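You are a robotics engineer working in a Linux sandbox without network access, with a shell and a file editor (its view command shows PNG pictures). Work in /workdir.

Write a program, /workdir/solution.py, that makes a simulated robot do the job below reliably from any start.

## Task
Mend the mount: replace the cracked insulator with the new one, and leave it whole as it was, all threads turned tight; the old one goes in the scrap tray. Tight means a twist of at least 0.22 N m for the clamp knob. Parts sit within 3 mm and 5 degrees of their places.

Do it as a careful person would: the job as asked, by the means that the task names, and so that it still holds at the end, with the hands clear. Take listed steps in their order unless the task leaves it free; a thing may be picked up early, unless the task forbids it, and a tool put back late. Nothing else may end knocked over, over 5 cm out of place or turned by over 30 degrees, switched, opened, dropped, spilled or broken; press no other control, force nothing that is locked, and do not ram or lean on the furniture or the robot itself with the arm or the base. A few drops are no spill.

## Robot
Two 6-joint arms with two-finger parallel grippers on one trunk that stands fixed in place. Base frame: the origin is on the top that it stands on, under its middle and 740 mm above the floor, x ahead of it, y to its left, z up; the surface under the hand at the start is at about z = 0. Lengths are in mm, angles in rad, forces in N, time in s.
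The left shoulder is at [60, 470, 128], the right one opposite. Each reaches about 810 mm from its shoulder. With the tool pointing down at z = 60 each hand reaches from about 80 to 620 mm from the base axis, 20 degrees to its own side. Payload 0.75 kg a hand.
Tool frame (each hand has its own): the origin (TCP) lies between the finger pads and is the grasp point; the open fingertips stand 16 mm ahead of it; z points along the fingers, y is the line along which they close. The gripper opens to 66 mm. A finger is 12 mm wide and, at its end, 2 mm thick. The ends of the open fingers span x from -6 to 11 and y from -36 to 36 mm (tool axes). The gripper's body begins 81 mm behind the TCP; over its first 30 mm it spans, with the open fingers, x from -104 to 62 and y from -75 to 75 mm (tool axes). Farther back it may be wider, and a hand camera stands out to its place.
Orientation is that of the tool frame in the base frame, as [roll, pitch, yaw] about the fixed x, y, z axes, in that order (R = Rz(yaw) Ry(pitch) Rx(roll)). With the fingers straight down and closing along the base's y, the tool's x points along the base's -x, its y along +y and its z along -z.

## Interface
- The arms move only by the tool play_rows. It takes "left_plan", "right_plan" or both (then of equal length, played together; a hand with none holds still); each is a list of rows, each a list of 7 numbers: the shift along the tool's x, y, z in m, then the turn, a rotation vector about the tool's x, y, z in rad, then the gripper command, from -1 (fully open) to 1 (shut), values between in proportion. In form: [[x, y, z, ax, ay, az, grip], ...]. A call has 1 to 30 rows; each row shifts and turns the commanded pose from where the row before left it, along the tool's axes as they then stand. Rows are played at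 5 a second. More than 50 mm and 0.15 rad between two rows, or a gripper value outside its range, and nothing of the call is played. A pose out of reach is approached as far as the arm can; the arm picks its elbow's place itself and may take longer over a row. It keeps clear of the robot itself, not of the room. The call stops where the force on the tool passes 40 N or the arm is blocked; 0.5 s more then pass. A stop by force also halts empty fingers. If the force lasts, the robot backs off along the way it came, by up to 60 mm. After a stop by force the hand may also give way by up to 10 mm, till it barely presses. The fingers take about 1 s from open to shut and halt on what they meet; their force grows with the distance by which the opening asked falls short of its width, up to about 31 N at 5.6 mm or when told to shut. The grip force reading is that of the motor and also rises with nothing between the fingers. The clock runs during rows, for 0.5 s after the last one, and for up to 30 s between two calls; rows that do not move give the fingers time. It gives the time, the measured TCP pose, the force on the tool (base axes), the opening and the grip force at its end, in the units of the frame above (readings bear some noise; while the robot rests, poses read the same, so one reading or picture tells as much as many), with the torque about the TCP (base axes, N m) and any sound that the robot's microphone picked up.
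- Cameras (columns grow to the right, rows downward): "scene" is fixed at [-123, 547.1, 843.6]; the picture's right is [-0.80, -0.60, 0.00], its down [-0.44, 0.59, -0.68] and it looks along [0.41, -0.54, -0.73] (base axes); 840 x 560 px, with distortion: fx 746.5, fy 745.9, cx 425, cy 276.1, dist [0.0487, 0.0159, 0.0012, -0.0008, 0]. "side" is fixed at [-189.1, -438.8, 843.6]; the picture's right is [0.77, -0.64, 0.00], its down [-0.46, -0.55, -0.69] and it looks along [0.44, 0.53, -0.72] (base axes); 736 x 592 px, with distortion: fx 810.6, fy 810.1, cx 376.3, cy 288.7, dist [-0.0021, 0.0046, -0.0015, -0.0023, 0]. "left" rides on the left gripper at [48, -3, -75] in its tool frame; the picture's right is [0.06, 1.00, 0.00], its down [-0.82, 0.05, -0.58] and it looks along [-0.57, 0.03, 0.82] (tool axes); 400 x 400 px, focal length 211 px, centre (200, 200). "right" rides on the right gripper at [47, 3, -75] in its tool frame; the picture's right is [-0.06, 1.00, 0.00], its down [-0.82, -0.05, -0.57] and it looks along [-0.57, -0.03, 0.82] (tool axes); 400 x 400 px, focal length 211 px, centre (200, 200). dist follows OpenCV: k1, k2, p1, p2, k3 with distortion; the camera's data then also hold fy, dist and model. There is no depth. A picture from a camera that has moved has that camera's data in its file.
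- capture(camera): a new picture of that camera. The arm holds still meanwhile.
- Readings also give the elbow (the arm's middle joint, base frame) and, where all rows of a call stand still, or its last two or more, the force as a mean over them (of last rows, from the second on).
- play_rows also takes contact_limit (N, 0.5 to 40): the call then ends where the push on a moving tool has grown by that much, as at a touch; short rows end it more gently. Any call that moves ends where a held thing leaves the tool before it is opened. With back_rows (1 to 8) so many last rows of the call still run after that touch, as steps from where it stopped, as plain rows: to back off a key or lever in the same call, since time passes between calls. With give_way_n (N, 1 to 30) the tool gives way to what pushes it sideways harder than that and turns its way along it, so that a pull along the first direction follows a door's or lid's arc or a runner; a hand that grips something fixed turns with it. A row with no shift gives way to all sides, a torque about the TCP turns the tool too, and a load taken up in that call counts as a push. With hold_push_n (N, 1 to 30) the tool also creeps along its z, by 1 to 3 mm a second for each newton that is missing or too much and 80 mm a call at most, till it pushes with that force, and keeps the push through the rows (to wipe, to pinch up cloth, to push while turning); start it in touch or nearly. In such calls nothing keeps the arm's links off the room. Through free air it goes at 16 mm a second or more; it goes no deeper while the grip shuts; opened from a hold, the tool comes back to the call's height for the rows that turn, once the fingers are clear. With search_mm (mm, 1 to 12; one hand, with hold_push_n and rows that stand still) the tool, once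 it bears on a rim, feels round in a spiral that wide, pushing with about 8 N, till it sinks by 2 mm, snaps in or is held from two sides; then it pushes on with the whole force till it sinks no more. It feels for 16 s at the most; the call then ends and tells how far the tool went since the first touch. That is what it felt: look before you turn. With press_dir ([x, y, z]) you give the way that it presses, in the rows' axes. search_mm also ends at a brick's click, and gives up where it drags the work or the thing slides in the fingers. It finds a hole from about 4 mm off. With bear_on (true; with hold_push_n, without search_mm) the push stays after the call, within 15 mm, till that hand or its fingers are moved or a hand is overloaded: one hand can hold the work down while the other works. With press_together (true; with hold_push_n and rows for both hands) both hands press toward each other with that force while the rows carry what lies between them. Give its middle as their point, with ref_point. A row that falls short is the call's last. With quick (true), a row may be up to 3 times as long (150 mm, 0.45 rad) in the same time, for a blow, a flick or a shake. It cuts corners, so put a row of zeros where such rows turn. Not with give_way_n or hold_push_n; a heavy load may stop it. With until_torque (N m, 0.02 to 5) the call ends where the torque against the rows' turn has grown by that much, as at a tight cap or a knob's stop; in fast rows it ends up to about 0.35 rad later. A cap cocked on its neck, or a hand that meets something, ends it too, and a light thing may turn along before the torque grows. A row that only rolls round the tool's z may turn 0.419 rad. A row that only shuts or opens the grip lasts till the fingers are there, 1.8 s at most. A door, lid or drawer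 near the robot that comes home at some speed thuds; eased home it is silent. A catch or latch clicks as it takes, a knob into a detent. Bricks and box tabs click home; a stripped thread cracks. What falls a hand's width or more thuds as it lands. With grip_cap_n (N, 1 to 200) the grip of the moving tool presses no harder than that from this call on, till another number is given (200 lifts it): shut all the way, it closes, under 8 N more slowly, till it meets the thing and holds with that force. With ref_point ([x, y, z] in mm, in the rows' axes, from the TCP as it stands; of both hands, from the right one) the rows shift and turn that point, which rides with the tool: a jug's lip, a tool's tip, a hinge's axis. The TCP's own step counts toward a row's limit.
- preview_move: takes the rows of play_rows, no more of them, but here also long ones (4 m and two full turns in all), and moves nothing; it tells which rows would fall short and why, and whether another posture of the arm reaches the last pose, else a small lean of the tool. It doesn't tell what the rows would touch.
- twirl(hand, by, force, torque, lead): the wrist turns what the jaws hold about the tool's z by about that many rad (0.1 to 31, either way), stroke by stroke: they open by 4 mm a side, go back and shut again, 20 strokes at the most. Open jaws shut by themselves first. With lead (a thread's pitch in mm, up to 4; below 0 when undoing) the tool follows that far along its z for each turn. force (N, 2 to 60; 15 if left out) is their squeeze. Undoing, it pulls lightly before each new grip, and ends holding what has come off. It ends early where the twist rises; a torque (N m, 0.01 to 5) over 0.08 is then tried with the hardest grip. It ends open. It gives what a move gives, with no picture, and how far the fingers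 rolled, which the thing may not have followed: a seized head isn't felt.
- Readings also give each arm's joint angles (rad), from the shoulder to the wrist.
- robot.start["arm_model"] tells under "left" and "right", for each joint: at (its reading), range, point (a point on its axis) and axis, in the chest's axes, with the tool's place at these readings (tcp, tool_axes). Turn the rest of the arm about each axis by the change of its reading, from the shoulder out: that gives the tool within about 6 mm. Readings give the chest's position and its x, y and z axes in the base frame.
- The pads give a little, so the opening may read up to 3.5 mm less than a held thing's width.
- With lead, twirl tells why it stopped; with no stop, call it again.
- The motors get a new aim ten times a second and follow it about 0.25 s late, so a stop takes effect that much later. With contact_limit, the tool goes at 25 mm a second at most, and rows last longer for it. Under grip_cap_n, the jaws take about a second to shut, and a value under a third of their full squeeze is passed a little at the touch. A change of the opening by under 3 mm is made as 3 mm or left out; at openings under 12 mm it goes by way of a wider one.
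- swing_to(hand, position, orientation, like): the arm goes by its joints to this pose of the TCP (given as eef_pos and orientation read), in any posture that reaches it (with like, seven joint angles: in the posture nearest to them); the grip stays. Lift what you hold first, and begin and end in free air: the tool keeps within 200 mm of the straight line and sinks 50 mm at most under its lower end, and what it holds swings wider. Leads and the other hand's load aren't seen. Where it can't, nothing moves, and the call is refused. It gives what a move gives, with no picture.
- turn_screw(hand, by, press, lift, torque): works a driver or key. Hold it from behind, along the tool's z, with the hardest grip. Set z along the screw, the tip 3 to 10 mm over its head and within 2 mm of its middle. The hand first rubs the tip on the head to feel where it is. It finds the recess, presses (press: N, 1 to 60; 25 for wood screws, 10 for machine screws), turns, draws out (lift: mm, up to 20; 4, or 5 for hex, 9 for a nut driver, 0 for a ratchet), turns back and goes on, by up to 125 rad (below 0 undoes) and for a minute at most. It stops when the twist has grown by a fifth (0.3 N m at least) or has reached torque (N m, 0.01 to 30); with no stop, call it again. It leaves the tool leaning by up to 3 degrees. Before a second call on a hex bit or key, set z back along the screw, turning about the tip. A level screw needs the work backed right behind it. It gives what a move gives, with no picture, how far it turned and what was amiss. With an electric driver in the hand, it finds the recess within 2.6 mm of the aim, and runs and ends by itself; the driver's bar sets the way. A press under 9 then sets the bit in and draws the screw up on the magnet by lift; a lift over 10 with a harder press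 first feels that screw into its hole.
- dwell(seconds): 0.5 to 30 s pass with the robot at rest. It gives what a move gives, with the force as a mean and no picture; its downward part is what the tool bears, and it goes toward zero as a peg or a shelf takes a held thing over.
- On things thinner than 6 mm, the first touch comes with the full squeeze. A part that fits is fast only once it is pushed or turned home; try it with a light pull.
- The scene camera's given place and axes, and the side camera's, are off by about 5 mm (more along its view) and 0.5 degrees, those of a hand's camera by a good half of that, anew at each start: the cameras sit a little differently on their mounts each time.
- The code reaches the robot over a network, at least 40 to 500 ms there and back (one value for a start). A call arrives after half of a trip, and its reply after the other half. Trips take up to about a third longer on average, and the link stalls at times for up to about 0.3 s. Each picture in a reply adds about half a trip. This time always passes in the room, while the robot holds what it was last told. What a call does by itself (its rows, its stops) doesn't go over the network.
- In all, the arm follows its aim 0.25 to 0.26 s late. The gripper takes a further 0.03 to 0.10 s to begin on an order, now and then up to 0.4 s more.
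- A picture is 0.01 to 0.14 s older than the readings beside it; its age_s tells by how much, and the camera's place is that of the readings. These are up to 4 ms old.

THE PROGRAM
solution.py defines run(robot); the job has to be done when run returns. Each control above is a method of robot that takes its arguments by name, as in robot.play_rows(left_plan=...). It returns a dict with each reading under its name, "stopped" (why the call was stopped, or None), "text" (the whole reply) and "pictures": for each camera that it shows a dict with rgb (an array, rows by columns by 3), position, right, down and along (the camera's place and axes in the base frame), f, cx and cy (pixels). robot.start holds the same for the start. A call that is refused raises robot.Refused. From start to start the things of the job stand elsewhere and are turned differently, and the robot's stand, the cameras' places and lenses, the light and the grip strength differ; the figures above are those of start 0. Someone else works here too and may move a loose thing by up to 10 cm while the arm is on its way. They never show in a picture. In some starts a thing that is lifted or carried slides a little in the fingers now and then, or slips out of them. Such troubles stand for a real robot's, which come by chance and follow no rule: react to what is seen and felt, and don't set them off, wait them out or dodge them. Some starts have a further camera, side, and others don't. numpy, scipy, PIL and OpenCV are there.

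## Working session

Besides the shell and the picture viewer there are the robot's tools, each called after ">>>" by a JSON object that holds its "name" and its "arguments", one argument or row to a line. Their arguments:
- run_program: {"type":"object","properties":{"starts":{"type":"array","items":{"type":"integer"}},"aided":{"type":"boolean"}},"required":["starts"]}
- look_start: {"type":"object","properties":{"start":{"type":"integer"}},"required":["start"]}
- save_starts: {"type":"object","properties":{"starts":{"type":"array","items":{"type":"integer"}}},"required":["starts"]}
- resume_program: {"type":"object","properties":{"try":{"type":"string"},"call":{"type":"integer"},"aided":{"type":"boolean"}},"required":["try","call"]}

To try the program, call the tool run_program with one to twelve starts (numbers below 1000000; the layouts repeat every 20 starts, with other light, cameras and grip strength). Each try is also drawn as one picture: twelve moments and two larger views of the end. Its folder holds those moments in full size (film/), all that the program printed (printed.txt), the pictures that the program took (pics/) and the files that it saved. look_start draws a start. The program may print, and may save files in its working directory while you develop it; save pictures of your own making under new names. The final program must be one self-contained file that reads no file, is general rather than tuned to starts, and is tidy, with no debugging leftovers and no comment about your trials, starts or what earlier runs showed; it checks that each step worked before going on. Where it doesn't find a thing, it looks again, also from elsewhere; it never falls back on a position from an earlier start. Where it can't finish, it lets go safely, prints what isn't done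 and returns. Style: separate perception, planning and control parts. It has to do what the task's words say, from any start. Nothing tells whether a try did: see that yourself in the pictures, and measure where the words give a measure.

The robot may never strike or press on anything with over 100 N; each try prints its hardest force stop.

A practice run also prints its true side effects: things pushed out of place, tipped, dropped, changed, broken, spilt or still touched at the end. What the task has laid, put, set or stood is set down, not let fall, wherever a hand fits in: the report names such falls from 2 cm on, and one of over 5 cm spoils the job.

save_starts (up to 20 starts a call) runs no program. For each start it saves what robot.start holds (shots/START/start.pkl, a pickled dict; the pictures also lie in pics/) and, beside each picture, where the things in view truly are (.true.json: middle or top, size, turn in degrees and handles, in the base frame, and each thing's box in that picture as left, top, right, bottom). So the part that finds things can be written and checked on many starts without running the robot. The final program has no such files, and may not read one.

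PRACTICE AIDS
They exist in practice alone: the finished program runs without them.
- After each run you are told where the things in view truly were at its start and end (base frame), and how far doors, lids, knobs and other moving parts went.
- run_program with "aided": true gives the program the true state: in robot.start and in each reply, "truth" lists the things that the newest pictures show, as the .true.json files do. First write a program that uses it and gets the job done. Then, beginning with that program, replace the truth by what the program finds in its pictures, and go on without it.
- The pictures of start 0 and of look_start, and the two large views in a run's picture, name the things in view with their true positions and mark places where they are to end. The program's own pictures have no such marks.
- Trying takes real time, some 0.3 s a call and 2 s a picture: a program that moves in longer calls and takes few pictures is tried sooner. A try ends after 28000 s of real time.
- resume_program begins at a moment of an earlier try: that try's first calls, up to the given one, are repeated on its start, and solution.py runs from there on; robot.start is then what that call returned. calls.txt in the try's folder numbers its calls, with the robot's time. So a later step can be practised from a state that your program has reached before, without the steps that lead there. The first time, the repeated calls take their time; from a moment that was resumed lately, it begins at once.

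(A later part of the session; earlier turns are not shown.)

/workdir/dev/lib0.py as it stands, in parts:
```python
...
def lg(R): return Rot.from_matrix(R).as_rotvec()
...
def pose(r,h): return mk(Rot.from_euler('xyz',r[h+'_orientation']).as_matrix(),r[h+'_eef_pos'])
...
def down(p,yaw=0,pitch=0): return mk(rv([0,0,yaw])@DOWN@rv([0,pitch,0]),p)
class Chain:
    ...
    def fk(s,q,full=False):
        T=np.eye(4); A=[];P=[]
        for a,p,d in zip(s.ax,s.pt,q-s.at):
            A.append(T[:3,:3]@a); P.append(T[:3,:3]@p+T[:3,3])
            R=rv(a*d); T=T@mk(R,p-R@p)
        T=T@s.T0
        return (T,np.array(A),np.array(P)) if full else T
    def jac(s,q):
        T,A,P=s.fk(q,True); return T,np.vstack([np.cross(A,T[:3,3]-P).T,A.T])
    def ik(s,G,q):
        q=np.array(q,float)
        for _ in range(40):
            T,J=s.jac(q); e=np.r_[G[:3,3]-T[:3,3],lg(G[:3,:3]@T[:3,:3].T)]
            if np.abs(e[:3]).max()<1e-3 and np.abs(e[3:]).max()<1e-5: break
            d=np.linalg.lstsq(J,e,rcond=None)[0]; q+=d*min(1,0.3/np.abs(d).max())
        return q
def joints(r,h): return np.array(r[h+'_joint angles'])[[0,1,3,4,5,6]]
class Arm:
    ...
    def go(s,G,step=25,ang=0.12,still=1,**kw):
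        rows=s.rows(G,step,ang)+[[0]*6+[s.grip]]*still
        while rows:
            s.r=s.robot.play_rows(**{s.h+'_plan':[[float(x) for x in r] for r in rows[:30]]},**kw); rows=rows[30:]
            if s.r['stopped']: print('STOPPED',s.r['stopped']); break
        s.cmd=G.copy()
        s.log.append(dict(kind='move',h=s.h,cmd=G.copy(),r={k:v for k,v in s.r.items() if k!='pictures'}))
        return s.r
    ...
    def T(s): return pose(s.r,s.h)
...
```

>>> {"name": "run_program", "arguments": {
  "starts": [6],
  "aided": true
}}

```text
start 6: the program ran to its end; ended at 112 s after 107 calls; force stops 0; side effects: none; picture: runs/003_start6/film.png
truly, at the start (base frame, mm): insulator middle [250.0, 192.0, 23.0], turned -78.0 degrees; insulator middle [280.0, -55.0, 38.0], turned -90.0 degrees; copper feed bar middle [280.0, 0.0, 64.0], turned -90.0 degrees; electrode holder middle [280.0, 0.0, 79.0], turned -90.0 degrees; clamp knob middle [280.0, 55.0, 94.0], turned -90.0 degrees; clamp knob middle [280.0, -55.0, 94.0], turned -90.0 degrees; cracked insulator middle [280.0, 55.0, 38.0], turned -90.0 degrees; scrap tray top [332.0, -228.0, 4.0], turned -128.0 degrees; scrap tray middle [332.0, -228.0, 18.0], turned -128.0 degrees; leaflet middle [582.0, -28.0, 133.0], turned -99.0 degrees
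truly, at the end (base frame, mm): insulator middle [250.0, 192.0, 23.0], turned -78.0 degrees; insulator middle [280.0, -55.0, 38.0], turned -90.0 degrees; copper feed bar middle [280.0, 0.0, 64.0], turned -90.0 degrees; electrode holder middle [280.0, 0.0, 79.0], turned -90.0 degrees; clamp knob middle [280.0, 55.0, 94.0], turned -90.0 degrees; clamp knob middle [280.0, -55.0, 94.0], turned -90.0 degrees; cracked insulator middle [280.0, 55.0, 38.0], turned -90.0 degrees; scrap tray top [332.0, -228.0, 4.0], turned -128.0 degrees; scrap tray middle [332.0, -228.0, 18.0], turned -128.0 degrees; leaflet middle [582.0, -28.0, 133.0], turned -99.0 degrees
 6.5 [260.6, 2.5, 202.4] [-3.142, 0.002, 3.14] [-6.0, 16.6, -6.7] 66.1 0.1 None
 8.0 [261.4, -1.4, 148.3] [3.133, -0.002, 3.14] [4.6, -10.3, 2.7] 66.1 0.1 None
 9.7 [279.7, 53.4, 141.0] [3.119, -0.01, -3.14] [7.1, -13.4, 2.4] 66.1 0.1 None
 11.4 [281.6, -47.3, 152.7] [3.141, 0.002, 3.14] [-2.6, 8.0, -0.3] 66.1 0.1 None
 13.4 [221.1, 8.1, 118.8] [3.115, -0.005, 3.14] [6.0, -14.1, 2.7] 66.1 0.0 None
 15.3 [218.6, 106.3, 123.7] [3.124, -0.003, -3.141] [4.7, -10.7, 0.7] 66.1 0.1 None
 17.7 [257.2, 60.0, 161.4] [3.14, 0.009, 2.346] [-5.8, 11.0, -4.6] 66.1 0.1 None
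 20.2 [279.2, 105.7, 152.3] [-3.136, -0.019, 1.571] [6.7, -11.9, 2.7] 66.1 0.1 None
 21.6 [280.3, 65.8, 150.6] [3.134, 0.004, 1.571] [-4.8, 12.3, -3.5] 66.1 0.0 None
 23.3 [280.2, 10.5, 150.4] [3.136, 0.002, 1.571] [-7.3, 15.0, -5.0] 66.1 0.1 None
 24.8 [280.1, 10.0, 202.1] [3.134, 0.002, 1.572] [-8.8, 16.8, -8.0] 66.1 0.0 None
 26.9 [280.2, 105.1, 241.3] [-3.136, -0.016, 1.573] [6.4, -12.2, 6.1] 66.1 0.0 None
 31.9 [261.1, -19.7, 162.5] [-3.14, 0.002, -2.346] [-6.1, 17.7, -5.9] 66.1 0.0 None
 34.4 [278.5, -45.9, 163.0] [-3.136, -0.007, -1.579] [-0.4, -0.1, 2.0] 66.1 0.0 None
 36.0 [279.2, 6.3, 136.6] [3.131, 0.028, -1.572] [7.1, -16.8, 3.0] 66.1 0.0 None
 39.9 [219.5, 6.3, 232.9] [3.109, -0.006, -3.14] [-0.7, 2.9, -7.4] 66.1 0.1 None
 41.3 [219.6, 6.3, 233.6] [3.11, -0.006, -3.14] [-0.4, 1.6, -5.1] 66.1 0.0 None
 43.2 [219.4, 6.4, 234.5] [3.112, -0.004, -3.14] [3.8, -9.9, 1.8] 50.0 0.1 None
 44.9 [219.5, 6.1, 235.2] [3.114, -0.004, -3.14] [4.0, -10.7, 2.0] 39.9 0.2 None
 46.5 [219.2, 6.5, 236.5] [3.114, -0.004, -3.14] [-0.9, 4.6, -7.1] 30.1 0.1 None
 48.2 [219.0, 6.8, 238.5] [3.117, -0.002, -3.14] [-0.9, 6.1, -6.6] 16.1 0.1 None
 49.9 [219.0, 6.7, 239.0] [3.119, -0.002, -3.14] [2.0, -5.0, 0.0] 0.0 20.7 None
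```

```bash
cd /workdir; cat > dev/mont.py <<'E'
import sys,pickle,numpy as np,cv2
def montage(ims,cols,path,scale=1,labels=None):
    ims=[cv2.resize(np.ascontiguousarray(i),None,fx=scale,fy=scale,interpolation=cv2.INTER_CUBIC if scale>1 else cv2.INTER_AREA) if scale!=1 else i.copy() for i in ims]
    h=max(i.shape[0] for i in ims); w=max(i.shape[1] for i in ims); rows=-(-len(ims)//cols)
    W=np.zeros((rows*h,cols*w,3),np.uint8)
    for k,i in enumerate(ims):
        i=np.ascontiguousarray(i)
        cv2.putText(i,str(labels[k] if labels else k),(4,i.shape[0]-6),0,0.5,(255,255,0),1)
        W[k//cols*h:k//cols*h+i.shape[0],k%cols*w:k%cols*w+i.shape[1]]=i
    cv2.imwrite(path,W[...,::-1])
if __name__=='__main__':
    d=pickle.load(open(sys.argv[1]+'/log.pkl','rb')); P=[e['pic']['rgb'] for e in d['log'] if e['kind']=='pic']
    idx=eval(sys.argv[2]) if len(sys.argv)>2 else range(len(P)); idx=[i for i in idx if i<len(P)]
    montage([P[i] for i in idx],int(sys.argv[3]) if len(sys.argv)>3 else 4,'/workdir/v/m.png',float(sys.argv[4]) if len(sys.argv)>4 else 1,list(idx))
E
python3 dev/mont.py runs/003_start6 "[0,1,2,3,4,5,6,7,8,9,10,11,13,14,16,21]"
```

```text
(no output)
```

View /workdir/v/m.png

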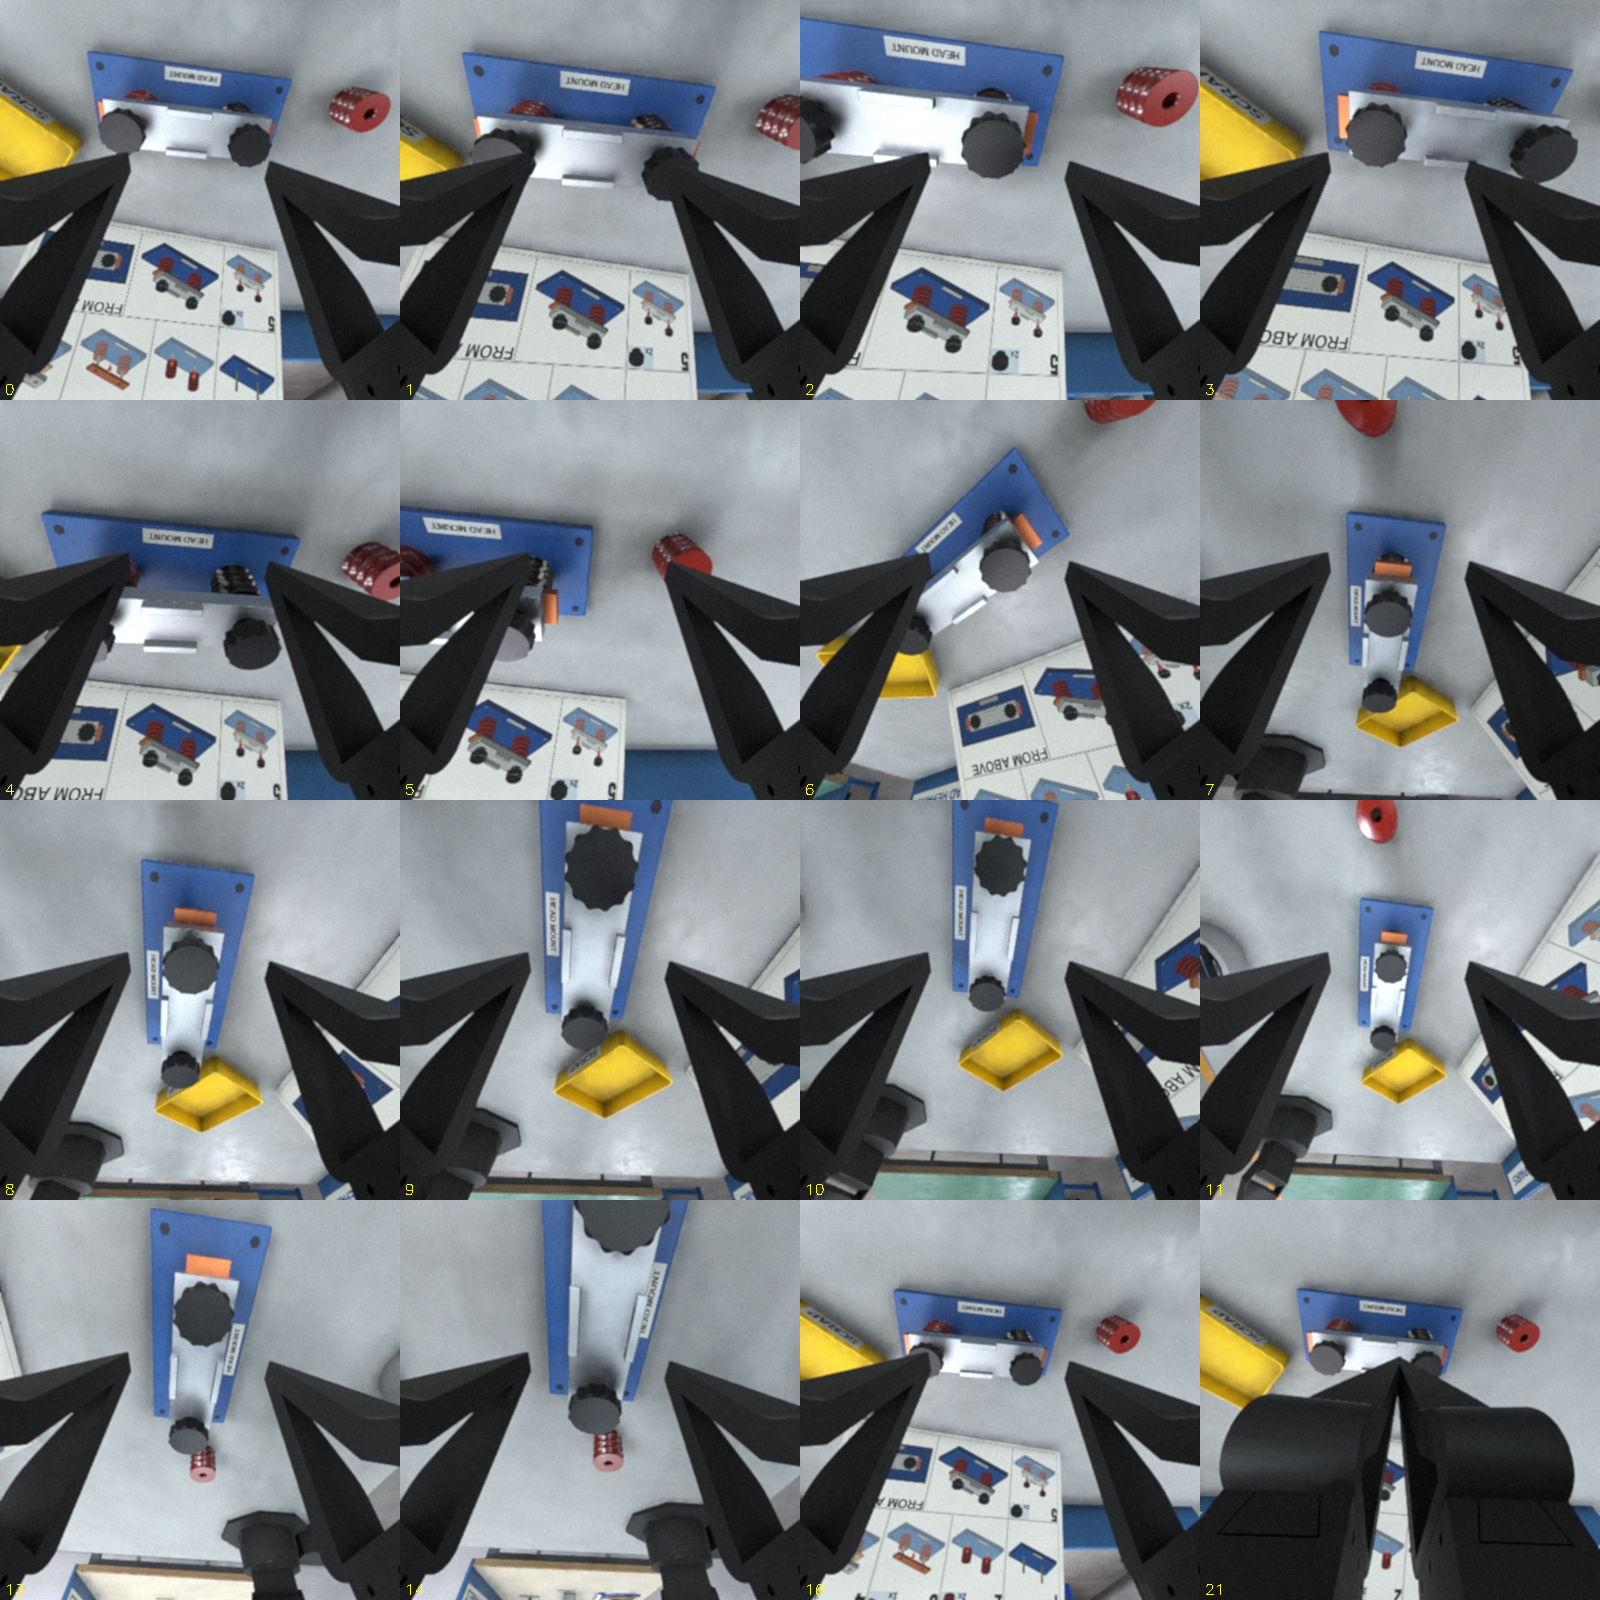

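```bash
cd /workdir; cat > dev/an1.py <<'E'
import sys; sys.path.insert(0,'/workdir/dev')
from lib0 import *
np.set_printoptions(precision=1,suppress=True,linewidth=200)
d=pickle.load(open(sys.argv[1]+'/log.pkl','rb')); ch=Chain(d['start'],'left')
qp=None;cp=None
for e in d['log']:
    if e['kind']!='move' or e['h']!='left': continue
    r=e['r']; q=joints(r,'left'); T=pose(r,'left'); F=ch.fk(q)
    qm=ch.ik(T,q); qc=ch.ik(e['cmd'],q)
    if qp is not None: print('fk',F[:3,3]-T[:3,3],'dcmd',(qc-cp)*1e3,'dq',(qm-qp)*1e3,'lag',(qc-qm)*1e3)
    qp=qm;cp=qc
E
python3 dev/an1.py runs/003_start6 | head -52
```

```text
fk [ 0.2 -0.1  0.3] dcmd [-0.  0. -0. -0.  0. -0.] dq [ 0.2  1.1 -2.3 -0.   1.2  0.2] lag [ 2.2  9.6 -8.4  2.  -0.8  4.2]
fk [-0.1  0.2 -0.2] dcmd [   0.   -23.3  207.6   -0.  -184.3   -0.1] dq [   1.4    2.5  177.1    0.5 -170.5    1.6] lag [  0.8 -16.3  22.1   1.5 -14.5   2.4]
fk [ 0.3 -0.1 -0.1] dcmd [ -85.1 -165.5  271.4   -0.  -105.8  -85.2] dq [ -81.5 -155.1  281.6   -0.1 -110.4  -78.3] lag [ -2.9 -26.7  11.9   1.7  -9.9  -4.5]
fk [0.4 0.3 0.2] dcmd [   90.7   615.7 -1104.      0.1   488.2    91. ] dq [   80.6   561.9 -1053.6    -0.5   466.7    77. ] lag [  7.2  27.2 -38.5   2.2  11.6   9.6]
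fk [ 0.1 -0.   0.2] dcmd [  68.7 -505.9  993.2   -0.  -487.3   68.3] dq [  70.  -480.9  996.1   -1.9 -488.3   70.9] lag [  5.8   2.1 -41.4   4.1  12.5   7. ]
fk [-0.2  0.2 -0.2] dcmd [ -80.1 -320.9  492.8    0.  -171.9  -80.2] dq [ -75.2 -321.9  477.8   -0.3 -165.3  -72.4] lag [  0.9   3.1 -26.4   4.4   5.9  -0.9]
fk [ 0.  -0.2 -0.6] dcmd [ -36.1  191.2 -384.4   -0.5  193.6 -835.9] dq [ -37.1  150.9 -348.6   -0.5  172.8 -833.9] lag [  2.   43.5 -62.2   4.4  26.7  -2.9]
fk [ 0.1  0.3 -0.5] dcmd [ -91.8 -122.5  184.2   -0.7  -61.8 -861.7] dq [ -92.7  -79.8  149.3   -1.3  -42.4 -867.2] lag [  2.9   0.8 -27.3   5.    7.3   2.6]
fk [0.4 0.1 0.3] dcmd [  49.   142.7 -182.4    0.    39.7   48.9] dq [  42.4  104.1 -150.3    0.2   19.9   42.1] lag [  9.5  39.4 -59.4   4.8  27.1   9.4]
fk [-0.1  0.1 -0.1] dcmd [  49.6  203.7 -337.     0.   133.3   49.6] dq [  51.7  195.7 -316.5    0.7  123.7   51. ] lag [  7.4  47.4 -79.9   4.2  36.7   8. ]
fk [0.2 0.1 0.4] dcmd [   0.    34.7 -229.    -0.   194.3   -0.1] dq [   1.3   24.6 -215.3   -1.9  189.9    1.1] lag [  6.1  57.6 -93.6   6.1  41.1   6.8]
fk [-0.1 -0.5 -0.1] dcmd [ -98.6 -379.1  444.3   -0.1  -65.2  -98.6] dq [ -97.4 -330.1  392.4    2.6  -40.7  -95.7] lag [  4.9   8.5 -41.8   3.4  16.6   3.9]
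fk [ 0. -0.  0.] dcmd [ 155.6  456.7 -447.9    1.2   -9.9 2525.8] dq [ 152.3  410.4 -399.6    2.1  -29.1 2516.8] lag [  8.2  54.9 -90.1   2.5  35.9  12.9]
fk [ 0.2 -0.1 -0.6] dcmd [ -16.2  262.  -489.3   -0.4  226.9  753.9] dq [ -10.9  296.  -559.9   -0.5  255.6  755.5] lag [  3.   20.9 -19.5   2.5   7.2  11.3]
fk [-0.3 -0.3  0.5] dcmd [ -41.  -375.6  724.2    0.  -348.5  -41.1] dq [ -40.9 -355.4  750.8    0.1 -356.9  -32.9] lag [  2.9   0.7 -46.1   2.4  15.6   3.1]
fk [ 0.3  0.  -0.7] dcmd [  109.5   -16.8  -311.9     0.5   329.6 -1460.3] dq [  111.1   -49.9  -238.8    -2.2   292.7 -1458.3] lag [   1.2   33.8 -119.2    5.1   52.6    1.2]
fk [-0.2  0.1  0.3] dcmd [-134.5 -101.6  446.    -0.3 -344.5 -636.7] dq [-132.7  -74.3  377.4   -2.9 -315.6 -633.5] lag [ -0.6   6.5 -50.6   7.7  23.6  -2. ]
fk [-0.   0.2 -0.1] dcmd [ -7.1  18.2 -29.6  14.5  11.7  -0.4] dq [ -5.6  -1.  -11.1  12.5   5.8  -7.8] lag [ -2.1  25.7 -69.    9.7  29.6   5.4]
fk [-0.4  0.3  0.3] dcmd [  24.1   62.9 -113.5  -59.8   86.9   56.8] dq [  17.1   39.5 -103.   -51.4   80.7   56.6] lag [  4.9  49.1 -79.5   1.3  35.8   5.6]
fk [-0.1  0.2  0.2] dcmd [ 1.5 -1.8  4.3  3.  -0.7  2.3] dq [ 1.5  3.6 -6.2 -0.3  5.5  1.2] lag [  5.   43.8 -69.1   4.6  29.6   6.7]
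fk [-0.1 -0.2 -0.2] dcmd [ -4.   10.1 -15.    6.8   0.4   3.3] dq [-0.5  6.  -8.9  5.3  1.5  2.6] lag [  1.5  47.8 -75.1   6.1  28.5   7.3]
fk [ 0.   0.2 -0.1] dcmd [ 13.1 -21.8  48.2 -27.  -11.7  16.3] dq [  8.   -0.5  31.2 -21.5  -9.6  16.8] lag [  6.6  26.6 -58.2   0.6  26.4   6.8]
fk [ 0.5  0.4 -0.1] dcmd [ 4.3 -1.4  7.9 -1.5 -5.3  2.2] dq [ 3.2  0.8  5.8 -0.6 -5.7  3.6] lag [  7.6  24.4 -56.   -0.4  26.8   5.4]
fk [-0.2 -0.  -0.5] dcmd [-14.1 -13.2  40.   13.3 -29.7 -13.8] dq [ -8.8  -0.4  36.4   9.7 -26.9 -10.4] lag [  2.4  11.6 -52.4   3.2  24.    1.9]
fk [-0.2  0.2 -0.6] dcmd [-38.1  29.4 -38.9  65.3   7.6 -44.6] dq [-37.7  -1.4 -20.6  60.6   3.2 -45.9] lag [  2.   42.4 -70.7   7.9  28.4   3.2]
fk [-0.3 -0.1 -0.4] dcmd [ 3.6  3.8 -8.7 -2.3  8.1  2.2] dq [ -0.8   3.1 -10.6   2.8   3.   -2.6] lag [  6.4  43.2 -68.9   2.9  33.5   7.9]
fk [-0.1  0.1 -0. ] dcmd [  0.4  -2.6   1.9  -9.3  -5.5 -16. ] dq [  0.1   1.4  -4.1  -8.    0.8 -12.1] lag [  6.6  39.1 -62.9   1.5  27.3   4.1]
fk [ 0.4  0.4 -0.4] dcmd [-40.8  64.1 -96.4  60.   40.3 -53.1] dq [-35.7  63.9 -94.4  53.7  38.3 -52.2] lag [  1.5  39.3 -64.9   7.9  29.2   3.2]
fk [ 0.3  0.  -0.7] dcmd [-0.7  3.8 -3.3  1.5 -3.6 -6.1] dq [ 0.   5.  -5.5  2.4  1.6 -6.7] lag [  0.7  38.1 -62.7   7.   24.    3.8]
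fk [ 0.  -0.1  0.1] dcmd [ -4.1  30.4 -63.3  10.   48.1  -2.2] dq [ -5.3  18.2 -39.9  11.3  29.1  -2.5] lag [  1.9  50.2 -86.    5.7  43.1   4.1]
fk [-0.2  0.  -0. ] dcmd [ 36.5 -27.8  82.5 -20.3 -20.7  12.4] dq [ 32.8   2.5  60.  -16.2  -8.2   8.5] lag [  5.7  20.  -63.5   1.5  30.7   8. ]
fk [-0.5 -0.4 -0.5] dcmd [-1.7  6.3 -7.   1.7  5.2 -0.1] dq [ 0.5 -0.1  3.6 -1.5 -0.3  0.2] lag [  3.4  26.3 -74.1   4.6  36.2   7.7]
fk [-0.4 -0.  -0.7] dcmd [ -5.7   6.6  -0.6  -2.2 -10.9   5.8] dq [-6.2 -0.  -7.5  0.5 -1.  -0.7] lag [  4.   32.9 -67.1   2.   26.3  14.2]
fk [-0.3  0.1 -0.3] dcmd [  9.1  13.8 -24.2 -20.7 -14.7 -19.3] dq [  7.3   1.1 -16.7 -21.8 -15.8 -12.7] lag [  5.8  45.7 -74.7   3.1  27.4   7.7]
fk [-0.4 -0.3 -0. ] dcmd [ 2.2  4.4 -7.  -5.   7.1  3.4] dq [ 0.1  7.3 -9.5 -1.9  1.   0.1] lag [  7.8  42.8 -72.2  -0.1  33.5  11. ]
fk [-0.2  0.1 -0.9] dcmd [ -2.4 -27.5  59.2   1.5 -40.6 -16. ] dq [ -0.3  -0.1  42.5   0.5 -34.7  -6.6] lag [  5.7  15.3 -55.5   0.9  27.6   1.6]
fk [-0.4 -0.3 -0.1] dcmd [ -19.9   47.9 -122.2   32.5   84.9  -14.6] dq [-14.5   9.7 -88.1  23.8  70.4 -18.1] lag [  0.4  53.5 -89.6   9.6  42.1   5.2]
fk [0.4 0.3 0.4] dcmd [  2.   11.3 -19.   -3.1  10.5   3.6] dq [ -0.1  15.2 -24.5   1.9  12.9  -1.3] lag [  2.5  49.5 -84.1   4.6  39.7  10.1]
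fk [-0.3 -0.3 -0.7] dcmd [ -6.8 -20.9  48.9   8.  -18.8  -7. ] dq [-6.6 -1.  24.4  8.9 -6.6 -4.6] lag [  2.3  29.7 -59.6   3.7  27.4   7.6]
fk [-0.3 -0.2 -0.5] dcmd [ 18.9  21.4 -40.7 -41.5  85.7   1.1] dq [ 15.4   1.1 -15.  -41.3  72.7  -0.6] lag [  5.8  50.1 -85.4   3.5  40.5   9.4]
fk [-0.3  0.1 -0.1] dcmd [ 1.1 -0.3  4.2  0.5 -5.3  6.8] dq [ 2.4  2.1 -2.4 -0.   1.  11.2] lag [  4.6  47.6 -78.8   4.   34.2   5. ]
fk [-0.1 -0.1  0.5] dcmd [ -0.9  17.1 -44.6  -1.9  29.6   7. ] dq [  0.2  10.  -29.8   0.2  18.5  -1.3] lag [  3.6  54.7 -93.6   1.9  45.2  13.3]
fk [0.3 0.4 0.3] dcmd [ -22.9   74.2 -148.8    3.3   67.7   15.8] dq [ -19.9   61.7 -122.6   -0.    57.2   12.5] lag [   0.5   67.2 -119.8    5.3   55.8   16.5]
fk [ 0.1 -0.1 -0.4] dcmd [  0.4   4.7 -13.7  -1.7   9.3  -5.4] dq [ -0.7  12.4 -28.3   0.   15.9  -0.3] lag [   1.6   59.5 -105.2    3.6   49.1   11.4]
fk [0.1 0.2 0.2] dcmd [-10.3 -16.2  33.7  16.1 -17.6 -15. ] dq [ -9.2   3.3  22.2  13.1 -15.   -6.9] lag [  0.5  40.  -93.8   6.7  46.5   3.3]
fk [ 0.   0.4 -0.5] dcmd [ 35.5 -45.   64.   18.6 -34.6  84.1] dq [ 30.1 -19.7  47.1  15.7 -23.7  72.8] lag [  5.8  14.7 -76.8   9.5  35.6  14.5]
fk [-0.2 -0.4 -0.5] dcmd [ 1.3 -1.2  3.8 -2.3 -4.9 -1.3] dq [ 1.2  1.3 -1.8 -0.7  2.4  2. ] lag [  5.9  12.2 -71.2   8.   28.3  11.2]
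fk [0.6 0.4 0. ] dcmd [   5.7   64.1 -129.3    6.2   77.5    8.2] dq [  4.5   7.5 -76.1   8.1  44.4   8. ] lag [   7.1   68.7 -124.4    6.    61.3   11.5]
fk [ 0.1  0.1 -0.6] dcmd [ 18.4 -94.8 148.8  27.8 -75.9  31.7] dq [ 19.2 -30.7  84.6  23.8 -40.5  31.2] lag [  6.4   4.6 -60.2  10.1  25.9  12. ]
fk [-0.   0.4 -0.2] dcmd [  1.9  11.2 -17.4   0.4   8.2   4.5] dq [ 2.9 -3.2  4.6  1.8 -3.8  5.2] lag [  5.4  19.  -82.2   8.7  38.   11.3]
fk [ 0.  -0.1 -0.7] dcmd [ -2.7   7.5   1.8   2.7 -16.8  -4.2] dq [-0.4  0.7 -2.4  3.6 -9.7 -1.2] lag [  3.1  25.8 -78.    7.8  30.8   8.3]
fk [-0.2  0.1 -0.1] dcmd [-14.7  10.5  -0.6  45.7  43.8  21.7] dq [-13.9  -1.3   2.6  43.3  36.1   9.1] lag [  2.4  37.7 -81.2  10.2  38.6  21. ]Exception ignored on flushing sys.stdout:
BrokenPipeError: [Errno 32] Broken pipe
```

```bash
cd /workdir; cat > dev/an1.py <<'E'
import sys; sys.path.insert(0,'/workdir/dev')
from lib0 import *
np.set_printoptions(precision=1,suppress=True,linewidth=220)
d=pickle.load(open(sys.argv[1]+'/log.pkl','rb')); ch=Chain(d['start'],'left')
qp=None;cp=None
f=lambda v,p=0:' '.join(f'{x:6.{p}f}' for x in v)
for e in d['log']:
    if e['kind']!='move' or e['h']!='left': continue
    r=e['r']; q=joints(r,'left'); T=pose(r,'left'); F,J=ch.jac(q)
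    qm=ch.ik(T,q); qc=ch.ik(e['cmd'],q)
    J[:3]/=1000; tau=-J.T@np.r_[r.get('left_mean force',r['left_wrist_force']),r['left_torque']]
    if qp is not None: print('dq',f((qm-qp)*1e3),'|lag',f((qc-qm)*1e3),'|tau',f(tau,2),'|',f(e['cmd'][:3,3]-T[:3,3],1))
    qp=qm;cp=qc
E
python3 dev/an1.py runs/003_start6 2>/dev/null| head -42
```

```text
dq      0      1     -2     -0      1      0 |lag      2     10     -8      2     -1      4 |tau   0.21  -2.29  -4.66   0.03  -3.43   0.05 |   -0.6   -2.5   -2.4
dq      1      3    177      0   -171      2 |lag      1    -16     22      2    -15      2 |tau   0.06   1.59   3.05  -0.01   1.89   0.04 |   -1.4    1.4    1.7
dq    -81   -155    282     -0   -110    -78 |lag     -3    -27     12      2    -10     -5 |tau  -0.17   0.67   4.00  -0.11   2.80  -0.03 |    0.3    1.6    9.0
dq     81    562  -1054     -0    467     77 |lag      7     27    -39      2     12     10 |tau   0.40   0.27  -0.66   0.10  -1.45   0.03 |   -1.6   -7.7   -2.7
dq     70   -481    996     -2   -488     71 |lag      6      2    -41      4     13      7 |tau   0.13   0.73   4.07  -0.00   2.89   0.05 |   -1.1   -8.1   11.2
dq    -75   -322    478     -0   -165    -72 |lag      1      3    -26      4      6     -1 |tau  -0.07   0.29   3.37  -0.07   2.06  -0.02 |    1.4   -6.3    6.3
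dq    -37    151   -349     -1    173   -834 |lag      2     43    -62      4     27     -3 |tau  -0.00  -1.18  -3.84  -0.05  -2.27  -0.05 |    2.8  -10.0   -1.4
dq    -93    -80    149     -1    -42   -867 |lag      3      1    -27      5      7      3 |tau  -0.29   0.56   3.83  -0.18   2.43   0.00 |    0.8   -5.7    7.7
dq     42    104   -150      0     20     42 |lag      9     39    -59      5     27      9 |tau   0.05  -1.42  -3.94   0.08  -2.21   0.03 |   -0.3  -10.8   -0.6
dq     52    196   -316      1    124     51 |lag      7     47    -80      4     37      8 |tau   0.06  -1.66  -4.21   0.05  -2.87   0.06 |   -0.2  -10.5   -0.4
dq      1     25   -215     -2    190      1 |lag      6     58    -94      6     41      7 |tau   0.14  -2.01  -4.35   0.05  -3.27  -0.00 |   -0.1  -10.0   -2.1
dq    -97   -330    392      3    -41    -96 |lag      5      9    -42      3     17      4 |tau  -0.09   0.77   3.77   0.04   2.55  -0.03 |   -0.2   -5.1    8.7
dq    152    410   -400      2    -29   2517 |lag      8     55    -90      2     36     13 |tau   0.17  -2.39  -4.79   0.11  -3.80   0.05 |   -1.1  -10.3   -2.5
dq    -11    296   -560     -0    256    756 |lag      3     21    -19      3      7     11 |tau  -0.25   0.16  -0.48  -0.10  -1.07   0.01 |    1.5   -9.1   -3.0
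dq    -41   -355    751      0   -357    -33 |lag      3      1    -46      2     16      3 |tau  -0.14   1.15   4.46  -0.02   3.46  -0.01 |    0.8   -6.3   13.4
dq    111    -50   -239     -2    293  -1458 |lag      1     34   -119      5     53      1 |tau   0.13  -2.59  -1.95  -0.00  -0.35   0.03 |    0.5   -6.3   17.1
dq   -133    -74    377     -3   -316   -634 |lag     -1      6    -51      8     24     -2 |tau   0.15   0.52   4.07   0.14   3.16  -0.01 |    1.5   -5.7   11.9
dq     -6     -1    -11     13      6     -8 |lag     -2     26    -69     10     30      5 |tau  -0.13  -2.13  -3.08  -0.01  -1.42  -0.03 |    3.2   -8.3    8.0
dq     17     40   -103    -51     81     57 |lag      5     49    -80      1     36      6 |tau   0.08  -1.54  -4.33  -0.09  -3.05   0.02 |    1.7   -9.8   -1.0
dq      1      4     -6     -0      6      1 |lag      5     44    -69      5     30      7 |tau   0.04  -1.13  -3.28  -0.00  -2.29  -0.01 |    0.7   -9.3   -1.4
dq     -1      6     -9      5      2      3 |lag      2     48    -75      6     28      7 |tau   0.44  -1.47  -4.09   0.18  -3.14  -0.01 |    2.6   -9.9   -1.8
dq      8     -1     31    -21    -10     17 |lag      7     27    -58      1     26      7 |tau   0.17   1.30   2.88   0.10   1.75   0.04 |   -0.2   -7.6    4.0
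dq      3      1      6     -1     -6      4 |lag      8     24    -56     -0     27      5 |tau   0.16   1.64   3.52   0.08   2.19   0.03 |   -0.7   -7.3    4.5
dq     -9     -0     36     10    -27    -10 |lag      2     12    -52      3     24      2 |tau  -0.46   1.24   3.81  -0.02   2.61   0.01 |    1.0   -6.3    9.7
dq    -38     -1    -21     61      3    -46 |lag      2     42    -71      8     28      3 |tau  -0.13  -1.64  -3.76   0.04  -2.51  -0.02 |    2.1   -9.6   -0.2
dq     -1      3    -11      3      3     -3 |lag      6     43    -69      3     33      8 |tau   0.06  -1.78  -4.45  -0.01  -3.01   0.01 |    0.4   -8.8   -1.1
dq      0      1     -4     -8      1    -12 |lag      7     39    -63      2     27      4 |tau   0.25  -1.77  -4.38   0.02  -2.94  -0.02 |    0.5   -8.7   -0.9
dq    -36     64    -94     54     38    -52 |lag      1     39    -65      8     29      3 |tau  -0.12  -1.97  -4.47   0.16  -3.08  -0.05 |    1.6   -7.4   -0.9
dq      0      5     -6      2      2     -7 |lag      1     38    -63      7     24      4 |tau  -0.44  -1.81  -4.67   0.04  -3.41  -0.04 |    2.4   -7.6   -1.0
dq     -5     18    -40     11     29     -2 |lag      2     50    -86      6     43      4 |tau  -0.36  -2.06  -4.66   0.10  -3.36  -0.02 |    2.2   -7.9   -0.5
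dq     33      2     60    -16     -8      8 |lag      6     20    -63      2     31      8 |tau   0.82   1.09   3.77   0.16   2.89   0.03 |    0.3   -7.1    8.3
dq      1     -0      4     -1     -0      0 |lag      3     26    -74      5     36      8 |tau  -0.07  -0.43   0.50  -0.00   0.73  -0.01 |    1.2   -7.8    8.2
dq     -6     -0     -8      0     -1     -1 |lag      4     33    -67      2     26     14 |tau  -0.78  -2.60  -4.15  -0.12  -2.42   0.00 |    1.8   -8.3    2.7
dq      7      1    -17    -22    -16    -13 |lag      6     46    -75      3     27      8 |tau  -0.04  -1.74  -4.37  -0.07  -3.41  -0.02 |    1.3   -9.9   -1.7
dq      0      7    -10     -2      1      0 |lag      8     43    -72     -0     34     11 |tau  -0.14  -2.17  -3.92  -0.05  -2.50   0.02 |    0.0   -8.5   -0.9
dq     -0     -0     42      1    -35     -7 |lag      6     15    -55      1     28      2 |tau   0.21   1.40   3.55   0.00   2.51  -0.04 |   -0.1   -6.5    8.4
dq    -15     10    -88     24     70    -18 |lag      0     53    -90     10     42      5 |tau  -0.30  -2.31  -4.78   0.04  -3.38  -0.03 |    2.4   -8.6   -1.4
dq     -0     15    -25      2     13     -1 |lag      3     50    -84      5     40     10 |tau  -0.07  -2.44  -4.89   0.13  -3.47  -0.02 |    1.9   -7.9   -1.1
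dq     -7     -1     24      9     -7     -5 |lag      2     30    -60      4     27      8 |tau  -0.20   2.06   3.08  -0.11   1.77  -0.00 |    1.3   -6.0    2.1
dq     15      1    -15    -41     73     -1 |lag      6     50    -85      3     40      9 |tau   0.22  -2.11  -4.47   0.08  -3.11   0.01 |    0.7   -8.8   -1.0
dq      2      2     -2     -0      1     11 |lag      5     48    -79      4     34      5 |tau  -0.32  -0.99  -3.00  -0.14  -2.54   0.04 |    1.1   -8.6   -1.7
dq      0     10    -30      0     19     -1 |lag      4     55    -94      2     45     13 |tau  -0.01  -2.05  -4.60  -0.01  -3.42   0.01 |    2.0   -8.2   -1.1
```

```bash
cd /workdir; cat > solution.py <<'E'
import sys; sys.path.insert(0,'/workdir/dev')
from lib0 import *
def run(robot):
    log=[]
    L=Arm(robot,'left',log); Rr=Arm(robot,'right',log)
    def sh(tag):
        T=L.T; e=L.cmd[:3,3]-T[:3,3]; w=lg(L.cmd[:3,:3]@T[:3,:3].T)*1e3
        print(f"{tag:8s} t={L.r['time']:5.1f} lag",np.round(e,1),np.round(w),L.r['left_wrist_force'])
    try:
        Rr.go(down([250,-380,280]))
        A=down([260,100,200]); B=down([260,0,200]); C=down([260,100,130]); D=down([260,100,200],-1.5)
        L.go(A); sh('A')
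        for k in range(3):
            L.r=robot.dwell(seconds=2); sh('dwell')
        for k in range(4):
            L.go(B); sh('B'); L.go(A); sh('A')
        for k in range(2):
            L.r=robot.dwell(seconds=3); sh('dwell')
        for k in range(3):
            L.go(A,still=10); sh('still')
        for k in range(3):
            L.go(C); sh('C'); L.go(A); sh('A')
        for k in range(2):
            L.r=robot.dwell(seconds=3); sh('dwell')
        for k in range(3):
            L.go(A,still=10); sh('still')
        for k in range(3):
            L.go(D); sh('D'); L.go(A); sh('A')
        for k in range(3):
            L.go(B,step=8); sh('Bslow'); L.go(A,step=8); sh('Aslow')
        for k in range(3):
            L.go(B,step=50,still=0); sh('Bfast'); L.go(A,step=50,still=0); sh('Afast')
    finally:
        pickle.dump(dict(log=log,start=robot.start),open('log.pkl','wb'))
E
```

```text
(no output)
```

>>> {"name": "run_program", "arguments": {
  "starts": [6]
}}

```text
start 6: the program ran to its end; ended at 111 s after 47 calls; force stops 0; side effects: none; picture: runs/004_start6/film.png
truly, at the start (base frame, mm): insulator middle [250.0, 192.0, 23.0], turned -78.0 degrees; insulator middle [280.0, -55.0, 38.0], turned -90.0 degrees; copper feed bar middle [280.0, 0.0, 64.0], turned -90.0 degrees; electrode holder middle [280.0, 0.0, 79.0], turned -90.0 degrees; clamp knob middle [280.0, 55.0, 94.0], turned -90.0 degrees; clamp knob middle [280.0, -55.0, 94.0], turned -90.0 degrees; cracked insulator middle [280.0, 55.0, 38.0], turned -90.0 degrees; scrap tray top [332.0, -228.0, 4.0], turned -128.0 degrees; scrap tray middle [332.0, -228.0, 18.0], turned -128.0 degrees; leaflet middle [582.0, -28.0, 133.0], turned -99.0 degrees
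truly, at the end (base frame, mm): insulator middle [250.0, 192.0, 23.0], turned -78.0 degrees; insulator middle [280.0, -55.0, 38.0], turned -90.0 degrees; copper feed bar middle [280.0, 0.0, 64.0], turned -90.0 degrees; electrode holder middle [280.0, 0.0, 79.0], turned -90.0 degrees; clamp knob middle [280.0, 55.0, 94.0], turned -90.0 degrees; clamp knob middle [280.0, -55.0, 94.0], turned -90.0 degrees; cracked insulator middle [280.0, 55.0, 38.0], turned -90.0 degrees; scrap tray top [332.0, -228.0, 4.0], turned -128.0 degrees; scrap tray middle [332.0, -228.0, 18.0], turned -128.0 degrees; leaflet middle [582.0, -28.0, 133.0], turned -99.0 degrees
-5.9, 17.4, -7.0]
A        t= 25.0 lag [0.5 2.7 7.1] [-16.  -3.  -0.] [5.5, -11.3, 4.8]
dwell    t= 28.8 lag [0.8 2.1 7. ] [-16.  -3.  -0.] [3.7, -9.1, 1.5]
dwell    t= 32.3 lag [0.8 1.7 6.8] [-16.  -3.  -2.] [3.2, -8.6, 1.1]
still    t= 35.1 lag [0.8 1.5 6.6] [-16.  -3.  -2.] [3.9, -7.6, 0.2]
still    t= 38.0 lag [0.8 1.3 6.5] [-15.  -3.  -2.] [3.0, -6.7, 1.9]
still    t= 40.8 lag [0.9 1.2 6.4] [-15.  -3.  -2.] [2.4, -6.5, 0.7]
C        t= 42.1 lag [ 0.7  1.1 -7.2] [14. 11. -0.] [0.6, -2.4, 3.9]
A        t= 43.5 lag [ 0.2 -0.4 11.2] [-23.  -9.  -0.] [-1.0, 0.0, -5.9]
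C        t= 44.9 lag [-2.1  0.9 -7.2] [14. 10.  1.] [1.0, -1.5, 3.5]
A        t= 46.3 lag [-0.6 -0.3 11.8] [-25.  -9.  -0.] [0.0, 1.9, -6.7]
C        t= 47.6 lag [-1.2  0.2 -7.5] [15. 10.  0.] [1.6, -1.6, 5.6]
A        t= 49.0 lag [ 0.2  0.5 10.7] [-21.  -8.   2.] [-1.2, 2.3, -6.5]
dwell    t= 52.6 lag [0.  0.7 9.4] [-18.  -7.   2.] [0.5, -1.0, -4.1]
dwell    t= 56.1 lag [-0.1  1.3  8.1] [-16.  -5.   2.] [1.3, -1.4, -2.8]
still    t= 58.9 lag [-0.1  1.1  7.3] [-15.  -4.   2.] [0.7, -2.2, -2.0]
still    t= 61.7 lag [-0.3  1.4  6.7] [-13.  -4.   2.] [2.1, -2.0, -1.5]
still    t= 64.4 lag [-0.3  1.4  6.2] [-13.  -4.   2.] [0.5, -2.2, -1.3]
D        t= 67.8 lag [-0.3  0.8  5.4] [-12.  -2.  -2.] [0.6, -2.5, -1.1]
A        t= 71.2 lag [-0.5  0.5  5.2] [-12.  -2.   7.] [2.1, -5.6, 1.7]
D        t= 74.6 lag [-0.5  0.7  5. ] [-9. -2. -0.] [3.6, -6.7, 3.4]
A        t= 77.9 lag [-0.6  0.7  4.5] [-9.  0.  4.] [-0.6, 0.8, -1.9]
D        t= 81.3 lag [-0.1  0.4  4.1] [-10.  -2.  -2.] [0.5, -0.4, -2.4]
A        t= 84.7 lag [0.  0.2 3.7] [-11.  -2.   2.] [1.8, -0.5, 0.3]
Bslow    t= 88.0 lag [ 0.5 -1.  -0.9] [1. 4. 2.] [-6.9, 17.9, -7.5]
Aslow    t= 91.4 lag [-0.5  2.6  7.1] [-18.  -5.  -1.] [5.9, -12.7, 3.3]
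Bslow    t= 94.8 lag [ 0.4 -1.2 -1.4] [-0.  4.  2.] [-5.6, 18.5, -8.4]
Aslow    t= 98.1 lag [0.  3.2 7. ] [-20.  -5.  -0.] [6.3, -12.7, 3.8]
Bslow    t=101.5 lag [ 0.9 -0.6 -1.9] [1. 3. 2.] [-7.4, 17.2, -7.1]
Aslow    t=104.8 lag [-0.8  2.8  7. ] [-20.  -5.  -1.] [6.7, -12.1, 4.5]
Bfast    t=105.8 lag [-1.7 -1.7 -0.8] [-2.  4.  2.] [-6.6, 15.0, -7.3]
Afast    t=106.8 lag [-1.5  6.1  5.1] [-18.  -4.  -1.] [5.3, -11.1, 3.3]
Bfast    t=107.7 lag [-1.3 -2.  -0.9] [-2.  3.  2.] [-5.7, 15.0, -6.9]
Afast    t=108.7 lag [-1.4  6.9  9.9] [-18.  -3.   1.] [5.4, -9.7, 4.0]
Bfast    t=109.8 lag [-1.1 -2.5  0.3] [-2.  3.  2.] [-6.7, 16.8, -6.6]
Afast    t=110.7 lag [-0.7  3.4  6.8] [-16.  -4.  -1.] [5.3, -10.5, 3.8]
```

```bash
cd /workdir; cat > dev/rect.py <<'E'
import sys; sys.path.insert(0,'/workdir/dev')
from lib0 import *
import cv2,json,glob
from mont import montage
def proj(p,X):
    R=np.array([p['right'],p['down'],p['along']]); Y=(X-p['position'])@R.T
    x=Y[...,0]/Y[...,2]; y=Y[...,1]/Y[...,2]
    if 'dist' in p:
        k1,k2,p1,p2,k3=p['dist']; r=x*x+y*y; g=1+k1*r+k2*r*r+k3*r**3
        x,y=x*g+2*p1*x*y+p2*(r+2*x*x),y*g+p1*(r+2*y*y)+2*p2*x*y
    return np.stack([p['f']*x+p['cx'],p.get('fy',p['f'])*y+p['cy']],-1)
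def truth(i):
    seen={}
    for f in glob.glob(f'/workdir/shots/{i}/pics/*.true.json'):
        for t in json.load(open(f))['things']:
            if 'centre' in t: seen[(t['name'],tuple(t['centre']))]=t
    return list(seen.values())
if __name__=='__main__':
    ims=[]
    for i in (9,8,3,5):
        s=pickle.load(open(f'/workdir/shots/{i}/start.pkl','rb')); p=s['pictures']['scene']
        M=[t['centre'] for t in truth(i) if t['name']=='copper feed bar'][0]
        v,u=np.mgrid[-70:70:1/3,-130:130:1/3]; X=np.stack([M[0]-v,M[1]-u,0*u+15],-1)
        uv=proj(p,X).astype(np.float32); im=cv2.remap(p['rgb'],uv[...,0],uv[...,1],cv2.INTER_CUBIC)
        for k in range(0,780,30): im[:6,k]=255,0,0
        for k in range(0,420,30): im[k,:6]=255,0,0
        ims.append(im)
    montage(ims,2,'/workdir/v/m.png')
E
python3 dev/rect.py
```

```text
(no output)
```

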